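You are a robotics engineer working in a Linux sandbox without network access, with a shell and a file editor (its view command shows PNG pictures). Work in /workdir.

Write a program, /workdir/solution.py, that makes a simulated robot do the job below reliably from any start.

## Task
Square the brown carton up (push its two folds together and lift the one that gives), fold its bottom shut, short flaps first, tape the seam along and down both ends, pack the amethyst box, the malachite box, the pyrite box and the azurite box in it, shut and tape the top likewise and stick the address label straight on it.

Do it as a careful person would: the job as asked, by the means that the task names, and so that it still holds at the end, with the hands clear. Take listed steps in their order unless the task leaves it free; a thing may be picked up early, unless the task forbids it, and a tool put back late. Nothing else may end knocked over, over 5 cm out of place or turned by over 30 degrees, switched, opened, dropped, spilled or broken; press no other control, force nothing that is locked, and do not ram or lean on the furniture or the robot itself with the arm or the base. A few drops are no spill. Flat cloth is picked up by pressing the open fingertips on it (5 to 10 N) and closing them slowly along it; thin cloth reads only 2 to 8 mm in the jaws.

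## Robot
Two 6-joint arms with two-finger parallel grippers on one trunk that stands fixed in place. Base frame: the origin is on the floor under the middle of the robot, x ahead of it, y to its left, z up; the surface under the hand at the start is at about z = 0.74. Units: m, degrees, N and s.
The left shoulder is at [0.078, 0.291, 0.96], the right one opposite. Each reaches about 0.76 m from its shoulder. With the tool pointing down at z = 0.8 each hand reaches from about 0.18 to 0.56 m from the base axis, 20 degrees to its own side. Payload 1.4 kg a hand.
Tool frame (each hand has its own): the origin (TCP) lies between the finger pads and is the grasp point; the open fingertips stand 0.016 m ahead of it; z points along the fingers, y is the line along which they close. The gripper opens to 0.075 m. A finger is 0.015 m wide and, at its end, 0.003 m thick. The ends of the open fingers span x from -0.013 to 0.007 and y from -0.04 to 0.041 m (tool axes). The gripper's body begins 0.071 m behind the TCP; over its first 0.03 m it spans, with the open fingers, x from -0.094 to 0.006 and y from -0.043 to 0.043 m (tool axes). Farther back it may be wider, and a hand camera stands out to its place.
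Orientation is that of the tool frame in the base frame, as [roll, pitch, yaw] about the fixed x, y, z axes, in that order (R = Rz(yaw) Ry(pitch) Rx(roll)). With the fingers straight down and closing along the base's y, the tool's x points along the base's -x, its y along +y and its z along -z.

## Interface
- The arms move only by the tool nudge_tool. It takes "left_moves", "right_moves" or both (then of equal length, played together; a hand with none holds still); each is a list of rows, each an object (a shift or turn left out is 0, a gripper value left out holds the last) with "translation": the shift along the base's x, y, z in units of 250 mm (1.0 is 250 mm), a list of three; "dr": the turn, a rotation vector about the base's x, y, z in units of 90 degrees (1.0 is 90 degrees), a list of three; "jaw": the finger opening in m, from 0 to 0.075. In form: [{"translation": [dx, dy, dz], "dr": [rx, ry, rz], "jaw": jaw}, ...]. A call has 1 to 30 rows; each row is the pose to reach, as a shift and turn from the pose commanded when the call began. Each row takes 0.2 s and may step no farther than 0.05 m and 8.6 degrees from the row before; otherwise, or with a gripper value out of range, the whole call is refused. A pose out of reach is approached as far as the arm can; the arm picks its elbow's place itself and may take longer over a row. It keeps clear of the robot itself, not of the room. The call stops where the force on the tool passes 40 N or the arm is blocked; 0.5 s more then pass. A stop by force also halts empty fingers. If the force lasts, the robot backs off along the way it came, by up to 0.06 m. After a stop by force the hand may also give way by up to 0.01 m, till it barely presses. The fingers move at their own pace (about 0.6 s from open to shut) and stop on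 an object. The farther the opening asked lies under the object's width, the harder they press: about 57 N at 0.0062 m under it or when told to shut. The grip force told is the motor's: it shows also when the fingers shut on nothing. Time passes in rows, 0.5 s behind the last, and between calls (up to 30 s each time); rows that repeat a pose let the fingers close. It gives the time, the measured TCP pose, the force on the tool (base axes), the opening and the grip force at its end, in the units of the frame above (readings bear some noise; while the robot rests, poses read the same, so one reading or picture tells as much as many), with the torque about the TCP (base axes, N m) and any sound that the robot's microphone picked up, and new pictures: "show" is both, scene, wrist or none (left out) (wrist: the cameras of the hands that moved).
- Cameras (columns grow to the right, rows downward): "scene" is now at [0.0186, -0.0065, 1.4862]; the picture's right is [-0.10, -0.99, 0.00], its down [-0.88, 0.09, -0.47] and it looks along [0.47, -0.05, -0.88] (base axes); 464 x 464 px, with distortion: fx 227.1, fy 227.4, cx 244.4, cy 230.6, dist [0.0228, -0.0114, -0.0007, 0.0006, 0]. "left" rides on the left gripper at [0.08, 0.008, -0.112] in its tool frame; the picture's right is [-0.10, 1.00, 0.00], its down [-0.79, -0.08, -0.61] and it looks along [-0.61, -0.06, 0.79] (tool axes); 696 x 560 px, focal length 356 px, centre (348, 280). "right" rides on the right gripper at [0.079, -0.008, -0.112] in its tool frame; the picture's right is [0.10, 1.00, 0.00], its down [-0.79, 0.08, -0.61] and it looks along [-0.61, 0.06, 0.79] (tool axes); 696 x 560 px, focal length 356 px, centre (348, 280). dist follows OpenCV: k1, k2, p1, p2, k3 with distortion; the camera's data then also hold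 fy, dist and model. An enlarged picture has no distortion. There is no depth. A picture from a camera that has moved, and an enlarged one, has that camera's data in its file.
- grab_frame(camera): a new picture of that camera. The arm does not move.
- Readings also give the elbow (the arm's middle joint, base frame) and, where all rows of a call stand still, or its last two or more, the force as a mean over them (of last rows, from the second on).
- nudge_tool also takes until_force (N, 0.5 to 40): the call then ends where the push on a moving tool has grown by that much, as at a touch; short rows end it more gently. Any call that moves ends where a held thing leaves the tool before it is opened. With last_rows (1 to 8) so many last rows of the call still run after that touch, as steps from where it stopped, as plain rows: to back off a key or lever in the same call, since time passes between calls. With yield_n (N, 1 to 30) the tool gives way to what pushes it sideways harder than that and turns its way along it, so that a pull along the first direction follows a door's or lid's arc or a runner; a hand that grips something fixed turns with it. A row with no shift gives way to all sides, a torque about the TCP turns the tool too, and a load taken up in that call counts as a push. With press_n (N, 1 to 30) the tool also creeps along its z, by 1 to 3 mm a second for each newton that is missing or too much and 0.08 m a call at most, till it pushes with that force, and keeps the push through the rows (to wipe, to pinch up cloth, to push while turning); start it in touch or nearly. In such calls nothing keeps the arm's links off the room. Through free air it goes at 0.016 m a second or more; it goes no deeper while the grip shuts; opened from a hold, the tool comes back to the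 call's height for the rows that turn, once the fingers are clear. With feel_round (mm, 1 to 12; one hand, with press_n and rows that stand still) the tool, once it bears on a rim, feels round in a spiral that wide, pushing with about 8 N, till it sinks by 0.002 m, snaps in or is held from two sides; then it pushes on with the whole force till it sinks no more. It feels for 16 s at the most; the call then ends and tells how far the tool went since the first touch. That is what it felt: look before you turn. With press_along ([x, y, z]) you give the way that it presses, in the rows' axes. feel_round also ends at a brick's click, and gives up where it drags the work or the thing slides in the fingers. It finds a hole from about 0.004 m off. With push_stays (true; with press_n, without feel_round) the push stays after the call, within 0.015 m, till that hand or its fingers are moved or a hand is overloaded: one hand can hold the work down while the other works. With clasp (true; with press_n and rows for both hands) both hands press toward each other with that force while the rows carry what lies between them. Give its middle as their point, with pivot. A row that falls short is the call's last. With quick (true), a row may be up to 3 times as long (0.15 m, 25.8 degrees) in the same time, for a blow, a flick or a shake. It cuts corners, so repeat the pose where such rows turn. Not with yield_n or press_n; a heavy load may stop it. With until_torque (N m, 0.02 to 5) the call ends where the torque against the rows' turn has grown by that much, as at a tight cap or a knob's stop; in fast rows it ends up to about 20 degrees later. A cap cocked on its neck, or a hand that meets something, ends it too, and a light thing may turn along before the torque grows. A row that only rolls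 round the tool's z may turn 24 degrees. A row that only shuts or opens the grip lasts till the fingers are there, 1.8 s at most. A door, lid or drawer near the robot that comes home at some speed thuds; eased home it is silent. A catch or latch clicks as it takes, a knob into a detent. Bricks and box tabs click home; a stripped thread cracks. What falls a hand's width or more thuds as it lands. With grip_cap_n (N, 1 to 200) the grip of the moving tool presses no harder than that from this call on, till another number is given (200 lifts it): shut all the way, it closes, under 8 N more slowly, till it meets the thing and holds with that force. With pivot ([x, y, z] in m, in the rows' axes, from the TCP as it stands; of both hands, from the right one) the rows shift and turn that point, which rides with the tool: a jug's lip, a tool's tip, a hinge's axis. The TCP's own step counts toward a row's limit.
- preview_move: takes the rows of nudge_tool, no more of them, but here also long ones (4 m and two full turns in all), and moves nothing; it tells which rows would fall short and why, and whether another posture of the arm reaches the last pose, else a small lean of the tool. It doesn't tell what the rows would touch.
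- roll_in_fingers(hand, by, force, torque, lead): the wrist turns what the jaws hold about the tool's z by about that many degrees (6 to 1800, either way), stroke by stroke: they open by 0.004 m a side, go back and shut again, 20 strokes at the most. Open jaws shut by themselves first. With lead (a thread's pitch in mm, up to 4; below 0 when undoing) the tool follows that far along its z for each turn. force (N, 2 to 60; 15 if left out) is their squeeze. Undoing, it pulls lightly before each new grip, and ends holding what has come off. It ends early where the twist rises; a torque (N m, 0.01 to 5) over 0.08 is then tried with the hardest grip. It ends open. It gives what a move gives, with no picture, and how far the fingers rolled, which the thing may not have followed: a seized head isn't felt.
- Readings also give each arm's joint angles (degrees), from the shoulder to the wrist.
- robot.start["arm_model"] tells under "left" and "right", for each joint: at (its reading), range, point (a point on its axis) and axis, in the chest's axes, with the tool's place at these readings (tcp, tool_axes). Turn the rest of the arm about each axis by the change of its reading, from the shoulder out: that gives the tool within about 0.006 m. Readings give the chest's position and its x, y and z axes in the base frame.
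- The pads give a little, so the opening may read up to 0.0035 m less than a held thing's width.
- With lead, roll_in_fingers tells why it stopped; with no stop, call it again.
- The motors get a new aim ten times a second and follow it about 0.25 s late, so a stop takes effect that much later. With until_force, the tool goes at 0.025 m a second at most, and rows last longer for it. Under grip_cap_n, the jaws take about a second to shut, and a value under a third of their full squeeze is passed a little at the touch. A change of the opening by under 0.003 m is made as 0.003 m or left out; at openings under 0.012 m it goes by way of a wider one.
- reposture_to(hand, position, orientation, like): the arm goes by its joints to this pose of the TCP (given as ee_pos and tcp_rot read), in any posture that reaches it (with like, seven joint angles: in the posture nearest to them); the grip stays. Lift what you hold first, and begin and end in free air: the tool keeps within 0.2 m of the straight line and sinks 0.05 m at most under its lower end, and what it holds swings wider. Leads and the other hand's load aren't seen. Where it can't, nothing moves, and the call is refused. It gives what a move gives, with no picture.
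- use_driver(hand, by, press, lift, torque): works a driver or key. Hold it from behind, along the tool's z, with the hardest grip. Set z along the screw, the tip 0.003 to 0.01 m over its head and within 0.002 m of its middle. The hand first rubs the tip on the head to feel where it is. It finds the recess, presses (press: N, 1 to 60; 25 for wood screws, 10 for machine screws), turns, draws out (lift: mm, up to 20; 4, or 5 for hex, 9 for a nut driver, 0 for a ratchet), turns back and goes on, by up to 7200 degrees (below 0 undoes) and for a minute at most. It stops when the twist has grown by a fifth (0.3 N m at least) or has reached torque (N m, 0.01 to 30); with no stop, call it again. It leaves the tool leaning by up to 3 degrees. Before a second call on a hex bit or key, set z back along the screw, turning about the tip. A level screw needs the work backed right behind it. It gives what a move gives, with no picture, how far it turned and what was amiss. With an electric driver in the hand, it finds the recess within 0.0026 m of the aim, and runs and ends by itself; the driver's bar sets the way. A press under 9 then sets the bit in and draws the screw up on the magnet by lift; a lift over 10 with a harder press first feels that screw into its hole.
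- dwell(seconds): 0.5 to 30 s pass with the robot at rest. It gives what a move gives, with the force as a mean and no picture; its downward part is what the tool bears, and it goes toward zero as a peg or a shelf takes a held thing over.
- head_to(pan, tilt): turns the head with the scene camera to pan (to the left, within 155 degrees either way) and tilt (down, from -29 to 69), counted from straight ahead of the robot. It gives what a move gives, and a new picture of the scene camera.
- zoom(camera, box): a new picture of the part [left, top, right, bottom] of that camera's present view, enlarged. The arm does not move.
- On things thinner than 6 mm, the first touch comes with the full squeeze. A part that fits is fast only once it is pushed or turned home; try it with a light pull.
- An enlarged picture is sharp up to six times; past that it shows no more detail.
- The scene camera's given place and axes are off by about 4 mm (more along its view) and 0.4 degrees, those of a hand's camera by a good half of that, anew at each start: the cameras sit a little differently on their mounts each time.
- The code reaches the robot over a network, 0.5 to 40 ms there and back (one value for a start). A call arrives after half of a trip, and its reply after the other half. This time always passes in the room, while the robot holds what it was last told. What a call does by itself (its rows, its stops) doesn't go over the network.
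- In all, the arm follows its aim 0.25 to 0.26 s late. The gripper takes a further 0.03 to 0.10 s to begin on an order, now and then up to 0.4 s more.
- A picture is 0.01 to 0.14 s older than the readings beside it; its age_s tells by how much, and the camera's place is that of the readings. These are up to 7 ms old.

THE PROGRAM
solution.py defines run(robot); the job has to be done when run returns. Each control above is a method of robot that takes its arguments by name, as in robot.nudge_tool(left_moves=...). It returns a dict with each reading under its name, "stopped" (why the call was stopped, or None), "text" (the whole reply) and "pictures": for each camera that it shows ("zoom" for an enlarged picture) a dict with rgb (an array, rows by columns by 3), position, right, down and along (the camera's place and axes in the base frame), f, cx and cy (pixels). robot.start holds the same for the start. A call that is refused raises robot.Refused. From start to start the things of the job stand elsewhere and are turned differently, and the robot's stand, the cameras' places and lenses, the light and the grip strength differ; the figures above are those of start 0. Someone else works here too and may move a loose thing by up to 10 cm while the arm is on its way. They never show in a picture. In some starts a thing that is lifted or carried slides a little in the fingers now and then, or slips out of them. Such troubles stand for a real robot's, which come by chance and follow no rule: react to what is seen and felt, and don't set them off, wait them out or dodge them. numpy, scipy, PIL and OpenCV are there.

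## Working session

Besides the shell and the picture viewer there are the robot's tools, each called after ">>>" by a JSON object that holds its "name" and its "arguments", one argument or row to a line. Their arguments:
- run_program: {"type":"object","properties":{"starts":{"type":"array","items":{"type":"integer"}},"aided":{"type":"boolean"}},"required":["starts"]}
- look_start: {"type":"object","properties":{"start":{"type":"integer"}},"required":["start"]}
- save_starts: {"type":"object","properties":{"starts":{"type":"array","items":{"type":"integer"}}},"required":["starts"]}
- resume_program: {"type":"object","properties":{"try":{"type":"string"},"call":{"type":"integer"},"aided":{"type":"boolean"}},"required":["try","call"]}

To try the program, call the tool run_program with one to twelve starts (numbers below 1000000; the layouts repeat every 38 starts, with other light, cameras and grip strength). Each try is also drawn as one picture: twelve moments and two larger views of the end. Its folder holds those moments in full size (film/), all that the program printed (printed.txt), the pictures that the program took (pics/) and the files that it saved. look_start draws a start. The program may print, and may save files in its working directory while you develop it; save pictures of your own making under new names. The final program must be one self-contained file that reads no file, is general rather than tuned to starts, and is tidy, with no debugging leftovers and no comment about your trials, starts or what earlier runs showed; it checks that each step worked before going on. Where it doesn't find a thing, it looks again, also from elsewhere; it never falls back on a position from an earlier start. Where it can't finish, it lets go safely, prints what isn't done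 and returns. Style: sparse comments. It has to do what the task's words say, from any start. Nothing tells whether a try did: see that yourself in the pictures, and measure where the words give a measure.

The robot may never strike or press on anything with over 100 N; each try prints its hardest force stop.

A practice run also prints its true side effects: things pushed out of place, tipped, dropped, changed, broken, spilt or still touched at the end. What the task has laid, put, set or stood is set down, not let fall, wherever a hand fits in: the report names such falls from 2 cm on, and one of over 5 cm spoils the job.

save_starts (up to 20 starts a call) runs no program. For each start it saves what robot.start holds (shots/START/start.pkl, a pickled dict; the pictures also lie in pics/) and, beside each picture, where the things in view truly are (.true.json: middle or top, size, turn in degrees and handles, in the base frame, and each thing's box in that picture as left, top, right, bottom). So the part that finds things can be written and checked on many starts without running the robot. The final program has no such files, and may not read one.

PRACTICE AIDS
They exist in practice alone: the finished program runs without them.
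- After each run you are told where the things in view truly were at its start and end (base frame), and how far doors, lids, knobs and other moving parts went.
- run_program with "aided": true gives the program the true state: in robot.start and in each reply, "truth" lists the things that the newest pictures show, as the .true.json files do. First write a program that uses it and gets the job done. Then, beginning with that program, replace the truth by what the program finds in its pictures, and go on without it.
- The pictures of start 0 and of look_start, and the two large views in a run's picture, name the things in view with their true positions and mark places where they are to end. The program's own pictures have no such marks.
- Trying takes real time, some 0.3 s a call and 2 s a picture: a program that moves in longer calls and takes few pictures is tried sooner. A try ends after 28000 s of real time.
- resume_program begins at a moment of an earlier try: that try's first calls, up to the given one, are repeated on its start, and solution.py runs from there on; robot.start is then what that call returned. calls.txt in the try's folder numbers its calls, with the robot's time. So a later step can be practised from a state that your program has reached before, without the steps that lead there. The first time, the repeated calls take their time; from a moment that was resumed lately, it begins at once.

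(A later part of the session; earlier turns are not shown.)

```bash
cd /workdir && cat src/a_kin.py src/a_shape.py src/b_bot.py
```

```text
"""Erects a carton, tapes its bottom, packs four boxes, tapes its top and labels it."""
import functools
import itertools
import re
from dataclasses import dataclass, replace

import cv2
import numpy as np
from scipy.optimize import minimize
from scipy.spatial.transform import Rotation

TABLE = 0.74
UP = np.array([0.0, 0.0, 1.0])
EX = np.array([1.0, 0.0, 0.0])
EY = np.array([0.0, 1.0, 0.0])


# ---------------------------------------------------------------- geometry

def vec(*a):
    return np.array(a, float)


def unit(v):
    v = np.asarray(v, float)
    return v / np.linalg.norm(v)


def cos(deg):
    return np.cos(np.radians(deg))


def sin(deg):
    return np.sin(np.radians(deg))


def rot(axis, deg):
    x, y, z = axis
    K = np.array([[0, -z, y], [z, 0, -x], [-y, x, 0]])
    return np.eye(3) + sin(deg) * K + (1 - cos(deg)) * K @ K


def rotvec(R):
    return Rotation.from_matrix(R).as_rotvec()


def from_rotvec(v):
    return Rotation.from_rotvec(v).as_matrix()


def angle_of(R):
    return np.degrees(np.linalg.norm(rotvec(R)))


def wrap(deg, period=360.0):
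    return (deg + period / 2) % period - period / 2


def heading(deg):
    return vec(cos(deg), sin(deg), 0)


def level(p, z=0.0):
    return vec(p[0], p[1], z)


def apart(p, q):
    return np.hypot(p[0] - q[0], p[1] - q[1])


def yaw_of(v):
    return np.degrees(np.arctan2(v[1], v[0]))


def frame(z, y):
    """Tool axes with the fingers along z, closing as nearly as can be along y."""
    z = unit(z)
    y = unit(y - z * (z @ y))
    return np.column_stack([np.cross(y, z), y, z])


def down(yaw=0.0, lean=0.0, side=0.0):
    """Fingers down, turned by yaw; lean swings the tips ahead, side swings them to the left."""
    return rot(UP, yaw) @ rot(EX, side) @ rot(EY, -lean) @ np.diag([-1.0, 1.0, -1.0])


# -------------------------------------------------------------- kinematics

UPPER, FORE, FORE_BEND, WRIST, TOOL_Z, TOOL_X = 0.264, 0.2522, 13.76, 0.0741, 0.1662, 0.044
LIMITS = np.array([[-148, 173], [-88, 118], [2, 175], [-88, 88], [2, 178], [-118, 118]], float)
SIDE = {'left': 1.0, 'right': -1.0}


def links(hand, q):
    """Shoulder, elbow, wrist, wrist centre, TCP and tool axes at six joint angles."""
    s = SIDE[hand]
    A = rot(UP, -s * q[0])
    shoulder = vec(0.06, 0.3 * s, 0.96) + A @ vec(0.02, 0, 0)
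    elbow = shoulder + A @ rot(EY, q[1]) @ UP * UPPER
    wrist = elbow + A @ rot(EY, q[1] + q[2] - FORE_BEND) @ UP * FORE
    B = A @ rot(EY, q[1] + q[2] + q[3])
    centre = wrist + B @ UP * WRIST
    R = B @ rot(EX, -s * (q[4] - 90)) @ rot(UP, -s * q[5])
    return shoulder, elbow, wrist, centre, centre + R @ vec(TOOL_X, 0, TOOL_Z), R


def joints(hand, p, R):
    """Joint angles for a tool pose and how many degrees they keep from their ends (below 0: out of reach)."""
    s = SIDE[hand]
    w = p - R @ vec(TOOL_X, 0, TOOL_Z) - vec(0.06, 0.3 * s, 0.96)
    az = np.arctan2(w[1], w[0])
    c, n = np.cos(az), np.sin(az)
    M = np.array([[c, n, 0], [-n, c, 0], [0, 0, 1]]) @ R
    pitch = np.arctan2(M[0, 2], M[2, 2])
    if pitch < -np.pi / 2:
        pitch += 2 * np.pi
    swing = np.arcsin(np.clip(M[1, 2], -1, 1))
    roll = np.arctan2(M[1, 0], M[1, 1])
    r = np.hypot(w[0], w[1]) - 0.02 - WRIST * np.sin(pitch)
    h = w[2] - WRIST * np.cos(pitch)
    d = np.hypot(r, h)
    bend = np.arccos(np.clip((d * d - UPPER ** 2 - FORE ** 2) / (2 * UPPER * FORE), -1, 1))
    q1 = np.degrees(np.arctan2(r, h) - np.arctan2(FORE * np.sin(bend), UPPER + FORE * np.cos(bend)))
    q2 = np.degrees(bend) + FORE_BEND
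    q = vec(-s * np.degrees(az), q1, q2, np.degrees(pitch) - q1 - q2, 90 + s * np.degrees(swing), -s * np.degrees(roll))
    return q, min((q - LIMITS[:, 0]).min(), (LIMITS[:, 1] - q).min(), (UPPER + FORE - 0.004 - d) * 1000)


def jacobian(hand, q):
    """Shift and turn of the tool for each radian of each joint."""
    p, R = links(hand, q)[4:]
    cols = []
    for k in range(6):
        p1, R1 = links(hand, q + 0.01 * np.eye(6)[k])[4:]
        cols.append(np.r_[p1 - p, rotvec(R1 @ R.T)] / np.radians(0.01))
    return np.array(cols).T


STIFFNESS = vec(80, 80, 80, 10, 10, 10)


def loaded(hand, p, R, force, torque=None):
    """The aim at which the soft joints hold the pose while the tool gives this force (at the fingertips if no torque)."""
    q = joints(hand, p, R)[0]
    if torque is None:
        torque = np.cross(R @ vec(0, 0, 0.012), force)
    return links(hand, q + np.degrees(jacobian(hand, q).T @ np.r_[force, torque] / STIFFNESS))[4:]


# --------------------------------------------------------------- clearance

@functools.lru_cache(maxsize=64)
def hand_balls(opening):
    """Balls (x, y, z, radius) in tool axes that fill the gripper and its camera."""
    balls = [(0.08, 0, -0.112, 0.022), (0.045, 0, -0.122, 0.01), (0.01, 0, -0.135, 0.01),
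             (-0.044, 0, -0.105, 0.032), (-0.044, 0, -0.14, 0.032), (-0.044, 0, -0.17, 0.034),
             (-0.08, 0, -0.092, 0.016)]
    for s in (-1, 1):
        y = opening / 2
        balls += [(-0.003, s * (y + 0.002), 0.01, 0.006), (-0.006, s * (y + 0.004), -0.006, 0.009),
                  (-0.006, s * (y + 0.009), -0.028, 0.011), (-0.024, s * (y + 0.009), -0.032, 0.011),
                  (-0.008, s * (y + 0.022), -0.053, 0.014), (-0.034, s * (y + 0.02), -0.056, 0.015),
                  (-0.06, s * (y + 0.02), -0.064, 0.014), (-0.083, s * (y + 0.024), -0.064, 0.013),
                  (-0.022, s * (y + 0.003), -0.003, 0.008), (-0.04, s * (y + 0.006), -0.022, 0.011),
                  (-0.06, s * (y + 0.008), -0.04, 0.012), (-0.082, s * (y + 0.01), -0.058, 0.013),
                  (-0.008, s * 0.034, -0.08, 0.013), (-0.044, s * 0.034, -0.08, 0.013), (-0.08, s * 0.034, -0.08, 0.013)]
    return np.array(balls)


def arm_balls(hand, p, R, opening, load=()):
    """Middles and radii of balls that fill the hand with its load, the wrist and the forearm."""
    _, elbow, wrist, centre = links(hand, joints(hand, p, R)[0])[:4]
    across = unit(np.cross(UP, centre - vec(0.06, 0.3 * SIDE[hand], 0)))
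    front = np.cross(unit(centre - wrist), across)
    balls = np.vstack([hand_balls(opening), *load])
    more = [centre + front * 0.055, wrist + front * 0.04] + [wrist + (elbow - wrist) * t for t in np.linspace(0, 1, 7)]
    return np.vstack([p + balls[:, :3] @ R.T, more]), np.r_[balls[:, 3], [0.043] * len(more)]


def room(hand, pose):
    """How far a pose keeps from the joints' ends (degrees) and from the robot's platform and shoulder (mm)."""
    p, R, opening = (*pose, None)[:3]
    q, spare = joints(hand, p, R)
    if spare < -10 or min(p[0], p[0] - 0.2 * R[0, 2]) > 0.3:
        return spare
    pitch, out = q[1:4].sum(), heading(-SIDE[hand] * q[0])
    wrist = p - R @ vec(TOOL_X, 0, TOOL_Z) + 0.055 * (UP * sin(pitch) - out * cos(pitch))
    balls = hand_balls(0.04 if opening is None else opening)
    (x, y, z), radii = np.vstack([p + balls[:, :3] @ R.T, wrist]).T, np.append(balls[:, 3], 0.043)
    platform = np.maximum(x - 0.168, z - 0.854) - radii
    shoulder = np.maximum(np.hypot(x - 0.06, y - 0.3 * SIDE[hand]) - 0.063, z - 0.985) - radii
    return min(spare, 1000 * platform.min(), 1000 * shoulder.min())


def least_room(*goals):
    return min(room(hand, pose) for goal in goals for hand, pose in goal.items())


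def block(centre, size, yaw):
    return np.asarray(centre, float), np.asarray(size, float) / 2, rot(UP, yaw)


def gap(middles, radii, blocks):
    """Least distance of the balls from the blocks; below 0 where they overlap."""
    least = np.inf
    for centre, half, R in blocks:
        d = np.abs((middles - centre) @ R) - half
        d = np.linalg.norm(np.maximum(d, 0), axis=1) + np.minimum(d.max(axis=1), 0)
        least = min(least, (d - radii).min())
    return least


# ------------------------------------------------------------------ motion

HANDS = ('left', 'right')
TIP = vec(-0.003, 0, 0.014)
PARK = vec(-60, -15, 125, 62, 90, -30)
TABLE_TOP = block((0.6, 0, TABLE - 0.05), (1.0, 2.0, 0.1), 0)


class Trouble(Exception):
    pass


def blend(a, b, t):
    return a[0] + (b[0] - a[0]) * t, from_rotvec(rotvec(b[1] @ a[1].T) * t) @ a[1]


def raised(pose, height):
    return (pose[0] + UP * height, *pose[1:])


def joint_path(hand, a, b, count):
    qa, qb = joints(hand, a[0], a[1])[0], joints(hand, b[0], b[1])[0]
    return [links(hand, qa + (qb - qa) * (i + 1) / count)[4:] for i in range(count)]


class Bot:
    """Absolute moves on top of nudge_tool.

    A pose is (position, axes, opening or None) as the arm reads it; a goal is a pose for each hand that moves.
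    Places are given as the head's camera sees them; offset leads from those to each arm's readings.
    """

    def __init__(self, robot):
        self.robot = robot
        self.now = dict(robot.start)
        self.aim = {h: self.read(h) for h in HANDS}
        self.offset = {h: np.zeros(3) for h in HANDS}
        self.load = {h: () for h in HANDS}
        self.astray = set()

    def note(self, reply):
        self.now.update(reply)
        return reply

    def read(self, hand):
        R = Rotation.from_euler('xyz', self.now[hand + '_tcp_rot'], degrees=True).as_matrix()
        return vec(*self.now[hand + '_ee_pos']), R

    def width(self, hand):
        return self.now[hand + '_width']

    def point(self, hand, at=TIP):
        p, R = self.read(hand)
        return p + R @ at - self.offset[hand]

    def pose(self, hand, P, R, jaw=None, at=TIP, force=None, torque=None):
        """The aim that puts the tool's point `at` on P, pushing with this force."""
        p = P + self.offset[hand] - R @ at
        return (p, R, jaw) if force is None else (*loaded(hand, p, R, force, torque), jaw)

    def shifted(self, hand, by, jaw=None):
        return self.aim[hand][0] + by, self.aim[hand][1], jaw

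    def balls(self, hand, pose):
        opening = pose[2] if len(pose) > 2 and pose[2] is not None else self.width(hand)
        return arm_balls(hand, pose[0] - self.offset[hand], pose[1], opening, self.load[hand])

    def sweep(self, *goals):
        """The balls of the arms at all these goals."""
        balls = [self.balls(h, pose) for goal in goals for h, pose in goal.items()]
        return np.vstack([middles for middles, _ in balls]), np.concatenate([radii for _, radii in balls])

    def play(self, paths, slack=1.0, **options):
        """Runs equally long lists of poses, one row for each; a few rows may fall a little short."""
        moves = {}
        for h, path in paths.items():
            p0, R0 = self.aim[h]
            moves[h + '_moves'] = [
                {'translation': ((p - p0) / 0.25).tolist(), 'dr': (rotvec(R @ R0.T) / (np.pi / 2)).tolist(),
                 **({} if jaw is None else {'jaw': float(jaw)})} for p, R, jaw in path[:30]]
        try:
            reply = self.note(self.robot.nudge_tool(**moves, **options))
        except self.robot.Refused as refusal:
            raise Trouble(f'a move was refused: {refusal}')
        why = reply['stopped'] or next((text for key, text in reply.items() if 'out of reach' in key), '')
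        done = int(re.search(r'row (\d+)|$', why)[1] or 1) if why else 30
        self.aim.update({h: path[:done][-1][:2] for h, path in paths.items()})
        if reply['stopped']:
            goal, self.aim = {h: (*self.aim[h], None) for h in HANDS}, {h: self.read(h) for h in HANDS}
            lost = [h for h in HANDS if self.load[h] and h + ' hand' in why and 'left the tool' in why]
            self.load.update(dict.fromkeys(lost, ()))
            # Card that springs from the fingers ends a call as a dropped load does.
            if lost or 'left the tool' not in why:
                raise Trouble(f'a move ended early: {why}')
            self.go({**goal, **{h: path[:done][-1] for h, path in paths.items()}})
        elif why:
            short = re.search(r'short by ([\d.]+) m and ([\d.]+)', why)
            slack -= max(float(short[1]) / 0.014, float(short[2]) / 9, 0.15) if short else 2
            hands = {h for h in paths if any(key.startswith(h + ' hand out of reach') for key in reply)}
            self.astray |= hands
            if slack < 0:
                self.aim.update({h: self.read(h) for h in hands})
                raise Trouble(f'a move fell short: {why}')
        if done < len(next(iter(paths.values()))):
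            self.play({h: path[done:] for h, path in paths.items()}, slack, **options)

    def go(self, *goals, step=0.025, turn=6.0, hold=0, **options):
        """Straight lines through the goals."""
        paths = {h: [] for goal in goals for h in goal}
        last = {h: (*self.aim[h], None) for h in paths}
        for goal in goals:
            goal = {**last, **goal}
            n = max(max(np.linalg.norm(g[0] - last[h][0]) / step, angle_of(g[1] @ last[h][1].T) / turn) for h, g in goal.items())
            n = max(1, int(np.ceil(n - 1e-6)))
            for h, g in goal.items():
                paths[h] += [(*blend(last[h], g, (i + 1) / n), g[2]) for i in range(n)]
            last = goal
        self.play({h: path + path[-1:] * hold for h, path in paths.items()}, **options)

    def grip(self, hand, opening, rows=4, **options):
        self.play({hand: [(*self.aim[hand], opening)] * rows}, **options)
        return self.width(hand)

    def wait(self, seconds):
        self.note(self.robot.dwell(seconds=seconds))

    def lag(self, hand):
        return self.read(hand)[0] - self.aim[hand][0]

    def settle(self, *hands):
        """Takes up what the hands rest off their aims, unless it is more than free air or a row that fell short explains."""
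        goal = {h: (*self.aim[h], None) for h in hands
                if np.linalg.norm(self.lag(h) + UP * 0.007) < (0.045 if h in self.astray else 0.02)
                and (np.linalg.norm(self.lag(h)) > 0.0025 or angle_of(self.read(h)[1] @ self.aim[h][1].T) > 1.5)}
        self.astray -= set(hands)
        for h in goal:
            self.aim[h] = self.read(h)
        if goal:
            self.go(goal)

    def route(self, hand, goal, blocks):
        """Waypoints to a pose that keep the arm clear of the blocks."""
        start = (*self.aim[hand], None)
        wide = max(self.width(hand), goal[2] or 0)

        def clear(pose):
            return min(gap(*self.balls(hand, (pose[0], pose[1], wide)), blocks), 0.021 + room(hand, pose) / 1000)

        def lifted(pose, height):
            shoulder = vec(0.06, 0.3 * SIDE[hand], pose[0][2])
            for inward in (0, 0.03, 0.06, 0.1):
                higher = (pose[0] + UP * height + unit(shoulder - pose[0]) * inward, pose[1], None)
                if room(hand, higher) > 3:
                    return [higher]
            return []

        need, best = min(0.025, clear(start), clear(goal)) - 0.003, None
        for a, b in ((0, 0), (0.05, 0), (0, 0.05), (0.05, 0.05), (0.1, 0.05), (0.05, 0.1), (0.1, 0.1), (0.16, 0.16), (0.22, 0.22)):
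            way = (lifted(start, a) if a else []) + (lifted(goal, b) if b else []) + [goal]
            least = min(clear(p) for u, v in zip([start] + way, way) for p in joint_path(hand, u, v, 10))
            if least >= need:
                return way
            if best is None or least > best[0]:
                best = least, way
        return best[1]

    def travel(self, goal, blocks, pace=0.04):
        """Goes to a goal by the joints, which never leaves the arms' reach."""
        paths = {}
        for h, pose in goal.items():
            last, paths[h] = self.aim[h], []
            for way in self.route(h, pose, blocks + [TABLE_TOP]):
                for count in range(1, 100):
                    leg = joint_path(h, last, way, count)
                    if all(np.linalg.norm(u[0] - v[0]) < pace and angle_of(u[1] @ v[1].T) < pace * 205
                           for u, v in zip([last] + leg, leg)):
                        break
                paths[h] += [(*p, way[2]) for p in leg]
                last = way
        count = max(map(len, paths.values()))
        self.play({h: path + path[-1:] * (count - len(path)) for h, path in paths.items()})
```

```bash
cd /workdir && cat src/c_things.py src/e_job.py
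```

```text
# ------------------------------------------------------------------ things

LENGTH, WIDTH, WALL, FLAP, CARD = 0.213, 0.143, 0.096, 0.07, 0.004
BOX = vec(0.062, 0.046, 0.034)
LABEL, LABEL_Z = vec(0.114, 0.076, 0.001), 0.815
ROLL, ROLLER, HANDLE = vec(0.037, 0.0075, 0), vec(0.142, -0.051, 0), vec(-0.093, -0.017, 0)
ROLLER_RADIUS = 0.0115
PLATE = [vec(x, y, -0.028) for x, y in ((-0.039, 0.022), (0.064, 0.024), (0.143, -0.046), (0.137, -0.056), (0.094, -0.046), (-0.037, -0.036))]
# How the tape gun can lie: its roll, its pitch and the height of its middle.
RESTING = {'flat': (0, 0, 0.769), 'flipped': (180, 4.5, 0.767), 'roller up': (-90, 20.7, 0.789), 'roller down': (90, 6.7, 0.786)}
LIES = {**RESTING, 'rising': (-103, 20.7, 0.794), 'tipping right': (-40, 16.5, 0.79), 'tipping left': (40, 5, 0.788)}
NEAR, RIGHT, FAR, LEFT = range(4)
UNFOLDED, TUCKED, AJAR, SHUT = (0, 0, 0, 0), (0, 98, 0, 98), (45, 98, 45, 98), (90, 90, 90, 90)


@dataclass(frozen=True, eq=False)
class Thing:
    """Something that lies on the table; parts() are cuboids about its middle, x along its yaw."""
    centre: np.ndarray
    yaw: float

    @property
    def ahead(self):
        return heading(self.yaw)

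    @property
    def right(self):
        return heading(self.yaw - 90)

    def place(self, local):
        return self.centre + np.asarray(local) @ rot(UP, self.yaw).T

    def blocks(self):
        return [(self.place(c), half, rot(UP, self.yaw) @ R) for c, half, R in self.bulk()]

    def bulk(self):
        return self.parts()

    def marks(self):
        return []

    def solids(self):
        return self.parts()

    def differs(self, other, shift, turn):
        return apart(self.centre, other.centre) > shift or abs(wrap(self.yaw - other.yaw)) > turn


def polygon(corners):
    return list(zip(corners, corners[1:] + corners[:1]))


def rectangle(x, y, z):
    return polygon([vec(x, y, z), vec(-x, y, z), vec(-x, -y, z), vec(x, -y, z)])


def circle(centre, radius):
    return polygon([centre + heading(a) * radius for a in range(0, 360, 15)])


class Box(Thing):
    def parts(self):
        return [block(UP * (TABLE + BOX[2] / 2), BOX, 0)]

    def marks(self):
        return rectangle(0.026, 0.0145, TABLE + BOX[2])


class Label(Thing):
    """The label on its feeder; it overhangs at its back end."""

    def parts(self):
        return [block(UP * LABEL_Z, LABEL, 0)]

    def bulk(self):
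        return self.parts() + [block((0.026, 0, TABLE + 0.0375), (0.118, 0.12, 0.075), 0)]


@dataclass(frozen=True, eq=False)
class Gun(Thing):
    """The tape gun. In its own axes x leads from the handle to the roller, and z away from its steel plate."""
    lie: str = 'flat'

    @property
    def tilt(self):
        return rot(EY, -LIES[self.lie][1]) @ rot(EX, LIES[self.lie][0])

    @property
    def axes(self):
        return rot(UP, self.yaw) @ self.tilt

    def local(self, point):
        return point @ self.tilt.T + UP * LIES[self.lie][2]

    def at(self, point=np.zeros(3), up=0.0):
        return self.place(self.local(point)) + UP * up

    def tilted(self, *blocks):
        return [(self.local(centre), half, self.tilt @ R) for centre, half, R in blocks]

    def parts(self):
        return self.tilted(block(HANDLE, (0.12, 0.022, 0.026), 0))

    def marks(self):
        lines = circle(ROLL + UP * 0.025, 0.055) + circle(ROLL + UP * 0.026, 0.036)
        if self.lie != 'flat':
            lines += circle(ROLL - UP * 0.025, 0.055) + polygon(PLATE)
            lines += [(ROLLER + heading(a) * ROLLER_RADIUS + UP * z, ROLLER + heading(a + 60) * ROLLER_RADIUS + UP * z)
                      for a in range(0, 360, 60) for z in (-0.025, 0.025)]
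        return [(self.local(p), self.local(q)) for p, q in lines]

    def solids(self):
        roll = [block(ROLL, (0.1, 0.042, 0.049), a) for a in (0, 45, 90, 135)]
        plate = block((0.015, -0.008, -0.027), (0.1, 0.056, 0.002), 0), block((0.09, -0.02, -0.027), (0.1, 0.022, 0.002), -36)
        return self.parts() + (self.tilted(*roll, *plate) if self.lie != 'flat' else [])

    def bulk(self):
        roll = [block(ROLL, (0.112, 0.047, 0.058), a) for a in (0, 45, 90, 135)]
        plate = [block((0.015, -0.008, -0.027), (0.135, 0.08, 0.026), 0)] * (self.lie != 'flat')
        return self.parts() + self.tilted(*roll, block((0.125, -0.025, 0), (0.08, 0.08, 0.058), 0), *plate)


@dataclass(frozen=True, eq=False)
class Carton(Thing):
    """Flat or lying, its open ends point along its yaw; standing, its long walls face that way.

    turned: its bottom is the far or lower end. skew: how far it is out of square. flaps: the angles of the upper ones.
    """
    stance: str = 'flat'
    turned: bool = False
    skew: float = 0.0
    flaps: tuple = UNFOLDED

    @property
    def hinge(self):
        return {'bottom up': 0.907, 'upright': 0.839}[self.stance]

    @property
    def is_open(self):
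        return self.stance == 'upright' and self.flaps == UNFOLDED

    @property
    def middle(self):
        return level(self.centre, TABLE + (CARD + WIDTH * cos(self.skew)) / 2 if self.stance == 'lying' else self.hinge - 0.0485)

    def at(self, right=0.0, ahead=0.0, up=0.0):
        """A point counted from the middle between the hinges of the upper long flaps."""
        return self.place((ahead, -right, self.hinge + up))

    def parts(self):
        if self.stance == 'flat':
            return [block(UP * (TABLE + 0.0055), (WALL + 2 * FLAP, 0.353, 0.011), 0)]
        axis, across = (EX, -UP) if self.stance == 'lying' else (UP, EX)
        across = (across * cos(self.skew) + EY * sin(self.skew)) * WIDTH / 2
        corners = [UP * self.middle[2] + across * a + EY * b * LENGTH / 2 for a, b in ((-1, 1), (-1, -1), (1, -1), (1, 1))]
        return tube(corners, axis, self.flaps, SHUT if self.stance == 'upright' else UNFOLDED)

    def marks(self):
        if self.stance != 'flat':
            return []
        y, z = -0.035 if self.turned else 0.035, TABLE + 0.011
        return [(vec(x * 0.05, y + d, z), vec(x * 0.114, y + d, z)) for x in (1, -1) for d in (0.003, -0.003)]

    def bulk(self):
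        corners = np.array([c + R @ (half * s) for c, half, R in self.parts() for s in CORNERS])
        low, high = corners.min(axis=0), corners.max(axis=0)
        return [block((low + high) / 2, high - low, 0)]


CORNERS = np.array(list(itertools.product((1.0, -1.0), repeat=3)))


def tube(corners, axis, upper, lower):
    """The four walls between these corners, each followed by its two flaps at the given angles."""
    parts = []
    for k in range(4):
        p, q = corners[k], corners[(k + 1) % 4]
        along, middle, half = unit(q - p), (p + q) / 2, np.linalg.norm(q - p) / 2
        inward = np.cross(axis, along)
        inward = inward * np.sign(inward @ (np.mean(corners, axis=0) - middle))
        reach = 0.0485 if k % 2 == 0 else 0.0445
        parts.append((middle, vec(half, CARD / 2, WALL / 2), np.column_stack([along, inward, axis])))
        for out, angle in ((axis, upper[k]), (-axis, lower[k])):
            way = out * cos(angle) + inward * sin(angle)
            parts.append((middle + out * reach + way * FLAP / 2, vec(half - 0.003, CARD / 2, FLAP / 2),
                          np.column_stack([along, np.cross(way, along), way])))
    return parts


# --------------------------------------------------------------------- job

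BOXES = ('amethyst', 'malachite', 'pyrite', 'azurite')
HEAD = (-10, 58)


class Job:
    """What is known of the things, and the ways to look at them."""

    def __init__(self, robot):
        self.robot, self.bot = robot, Bot(robot)
        self.camera = self.carton = self.label = self.gun = self.gun_home = self.gun_from = self.gun_grip = self.spot = None
        self.boxes, self.packed, self.held_box = {}, [], None
        self.others, self.label_state, self.label_side, self.label_flip = [], 'on its feeder', 0, 1
        self.table_from = 0.0
        self.attempt = 0
        self.berth = 0  # mm of extra clearance, after something has stopped the fingers at a box

    def blocks(self, *but):
        things = [self.carton, self.label, self.gun, *self.boxes.values()]
        return [k for thing in things if thing is not None and thing not in but for k in thing.blocks()]

    def travel(self, goal, *but, pace=0.04):
        self.bot.travel(goal, self.blocks(*but), pace)

    def park(self, *hands):
        self.travel({h: (*links(h, PARK)[4:], None) for h in hands or HANDS})

    def turn_head(self, pan, tilt):
        self.camera = Picture(self.bot.note(self.robot.head_to(pan=pan, tilt=tilt))['pictures']['scene'])

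    def shade(self):
        middles, radii = [], []
        for h in HANDS:
            pose = self.bot.read(h)
            shoulder, elbow = links(h, joints(h, *pose)[0])[:2]
            hand = self.bot.balls(h, pose)
            middles += [hand[0], np.linspace(shoulder, elbow, 7), np.linspace(elbow, hand[0][-7], 4)]
            radii += [hand[1] + 0.005, np.full(7, 0.062), np.linspace(0.075, 0.045, 4)]
        return np.vstack(middles), np.concatenate(radii)

    def look(self, P, span):
        """An enlarged picture by the head's camera of so many metres round a point."""
        half = int(np.clip(self.camera.scale(P) * span / 2, 39, 230))
        u, v = (int(np.clip(c, half, 464 - half)) for c in self.camera.pixel(P))
        reply = self.bot.note(self.robot.zoom(camera='scene', box=[u - half, v - half, u + half, v + half]))
        return Picture(reply['pictures']['zoom'], self.shade())

    def look_from(self, hand):
        data = dict(self.bot.note(self.robot.grab_frame(camera=hand))['pictures'][hand])
        data['position'] = vec(*data['position']) - self.bot.offset[hand]
        fingers = np.vstack([hand_balls(self.bot.width(hand))[7:], *self.bot.load[hand]])
        p, R = self.bot.read(hand)
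        return Picture(data, (p - self.bot.offset[hand] + fingers[:, :3] @ R.T, fingers[:, 3]))

    def views(self):
        """Pictures of the table by the head's camera, then with the head turned, then by the hands' of what is hidden from it."""
        yield [self.look((x, y, TABLE), 0.6) for x, y in ((0.46, 0.22), (0.45, -0.15), (0.47, -0.5))]
        pics = []
        for pan in (15, -35):
            self.turn_head(pan, 52)
            pics += [self.look((x, y, TABLE), 0.6) for x, y in ((0.3, 0.35), (0.6, 0.2), (0.6, -0.3), (0.3, -0.3))]
        self.turn_head(*HEAD)
        yield pics
        if self.spot is not None:
            behind = self.carton.centre + vec(0.15, 0.05, 0), self.carton.centre + vec(0.15, -0.1, 0), self.label.centre + vec(0.13, 0.03, 0)
            inside = [stow_pose(self.bot, PACKING_GRIPS[0], self.carton, 1, *OVER_CARTON)] if self.carton.is_open else []
            for goal in inside + [self.vantage(level(P, 0.77)) for P in behind]:
                self.travel(goal)
                pics = [self.look_from(hand) for hand in goal]
                self.park(*goal)
                yield pics

    def vantage(self, P):
        """The goal from which a hand's camera has the best view of a place."""
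        blocks, rated = self.blocks() + [TABLE_TOP], []
        for hand, yaw, lean, side, far in itertools.product(HANDS, range(-120, 121, 20), (-15, 0, 15), (-40, -20, 0, 20, 40), (0.27, 0.33)):
            R = down(yaw, lean, side)
            eye = P - R @ vec(-0.61, 0, 0.79) * far
            pose = self.bot.pose(hand, eye, R, 0.075, vec(0.08, 0, -0.112))
            safe = min(room(hand, pose), 1000 * gap(*self.bot.balls(hand, pose), blocks) - 25, 6)
            rated.append((safe + 100 * min(0.02, gap(np.linspace(P, eye, 12)[1:], 0, blocks)) + 10 * (eye[2] - P[2]) / far, {hand: pose}))
        return max(rated, key=lambda r: r[0])[1]

    def search(self, finders, may_miss=()):
        """Runs each finder on the views till it has its thing."""
        found = {}
        for pics in self.views():
            found.update({name: finder(pics) for name, finder in finders.items() if found.get(name) is None})
            missing = [name for name, thing in found.items() if thing is None and name not in may_miss]
            if not missing:
                return found
        raise Trouble('not found: ' + ', '.join(missing))

    def find(self, name, finder, last, span):
        """Looks for a thing where it was, then with the arms out of the way, then all over the table."""
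        thing = finder([self.look(level(last.centre, 0.77), span)])
        if thing is None:
            self.park()
            thing = finder([self.look(level(last.centre, 0.77), span + 0.2)]) or self.search({name: finder})[name]
        return thing

    def see_carton(self, *others, **state):
        """Finds the carton as it should be, or else as one of the other guesses; gives the picture."""
        guess = replace(self.carton, **state)
        pic = self.look(level(guess.centre, 0.85), 0.42)
        carton, score = fit_carton(pic, guess, False)
        if score < (0.5 if others else 0.4):
            wide = self.look(level(guess.centre, 0.85), 0.56)
            other, better = max((fit_carton(wide, each, True) for each in (guess, *others)), key=lambda t: t[1])
            if better > score + 0.03 * (other.stance == carton.stance and not carton.differs(other, 0.01, 5)):
                pic, carton, score = wide, other, better
        if score < 0.33:
            raise Trouble('the carton is not as expected')
        self.carton, self.others = carton, []
        return pic

    def expect(self, carton, *others):
        self.carton, self.others = carton, [self.carton, *others]

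    def recognise(self):
        """Finds the carton after a step that may have gone otherwise."""
        if self.carton.flaps[NEAR] > 0 and self.carton.stance != 'lying':
            self.others += [replace(self.carton, flaps=flaps) for flaps in (AJAR, SHUT) if flaps != self.carton.flaps]
        self.see_carton(*self.others)

    def boxes_stay(self):
        """Whether the boxes on the table still lie where they did, as far as they can be seen."""
        if not self.boxes:
            return True
        pic = self.look(level(np.mean([box.centre for box in self.boxes.values()], axis=0), 0.77), 0.6)
        return all(shows_box(pic, name, box, self.carton.blocks() + self.label.blocks()) for name, box in self.boxes.items())

    def look_round(self):
        """With the arms out of the way, finds all that lies on the table, and which boxes are in the open carton."""
        self.park()
        is_open = self.carton is not None and self.carton.is_open
        pic = self.see_carton() if is_open else None
        may_miss = self.packed + [name for name in BOXES if is_open and lies_inside(pic, self.carton, name)]
        finders = {name: functools.partial(find_box, name=name) for name in BOXES if is_open or name not in self.packed}
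        found = self.search({**finders, 'tape gun': find_gun, **({'label': find_label} if self.label_state == 'on its feeder' else {})}, may_miss)
        self.boxes = {name: found[name] for name in finders
                      if found[name] is not None and not (is_open and distance(found[name].centre, self.carton) < 0)}
        self.packed = [name for name in BOXES if name not in self.boxes]
        self.gun, self.label = found['tape gun'], found.get('label', self.label)
        if self.carton is None:
            self.carton = self.search({'carton': find_flat})['carton']
        if self.carton.stance == 'flat':
            self.carton = self.find('carton', find_flat, self.carton, 0.6)

    def hover(self, goal, height):
        """Brings the hands over a goal that depends on the carton, and looks till both agree."""
        for _ in range(3):
            before = self.carton
            self.travel({h: raised(pose, height) for h, pose in goal().items()})
            self.bot.settle(*goal())
            self.see_carton()
            if not before.differs(self.carton, 0.02, 10):
                return
        raise Trouble('the carton does not stay put')


def survey(job):
    job.bot.travel({h: (*links(h, PARK)[4:], None) for h in HANDS}, [block((0.55, 0, TABLE), (0.7, 1.4, 0.2), 0)])
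    job.turn_head(*HEAD)
    job.look_round()
    job.gun_home, job.label_side = job.gun, -1 if job.carton.turned else 1
    nearest = min(thing.centre[0] for thing in (job.carton, *job.boxes.values()))
    job.table_from = find_table_edge(job.look((0.28, 0.03, TABLE), 0.65), min(nearest - 0.01, 0.38))
    job.spot = work_spot(job)


def calibrate(job):
    """Shows the fingertips to the head's camera, which tells how its view lies to each arm's readings."""
    bot, offsets = job.bot, {h: [] for h in HANDS}
    for x, y in ((0.0, 0.05), (0.03, 0.09), (-0.02, 0.07), (0.04, 0.04)):
        job.travel({h: bot.pose(h, job.spot + vec(x, y * s - 0.03, 0.815), down(0, 0, -35 * s), 0) for h, s in SIDE.items()})
        bot.settle(*HANDS)
        pic = job.look((bot.point('left') + bot.point('right')) / 2, 0.3)
        for h in HANDS:
            seen = find_tip(pic, bot.point(h), bot.read(h)[1])
            if seen is not None:
                offsets[h].append(level(bot.point(h) - seen))
        if all(len(found) >= 2 for found in offsets.values()):
            break
    if not all(offsets.values()):
        raise Trouble('the fingertips are not to be seen')
    bot.offset = {h: bot.offset[h] + np.median(found, axis=0) for h, found in offsets.items()}


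def distance(P, thing):
    return gap(level(P, TABLE + 0.006)[None], 0, [(c, half + UP, R) for c, half, R in thing.blocks()])


def work_spot(job):
    """Where the carton can stand and turn, within reach of both arms and with few boxes in the way."""
    def cost(P):
        return (sum(distance(P, box) < 0.15 for box in job.boxes.values()) + 5 * abs(P[0] - 0.37) + 2 * abs(P[1] + 0.07)
                + 100 * max(0, apart(P, (0.06, 0.3)) - 0.52) + 300 * max(0, job.table_from + 0.085 - P[0])
                + 300 * max(0, 0.16 - distance(P, job.label)) + 100 * max(0, 0.15 - distance(P, job.gun)))
    return min((vec(x, y, 0) for x in np.arange(0.34, 0.475, 0.01) for y in np.arange(-0.17, 0.005, 0.01)), key=cost)
```

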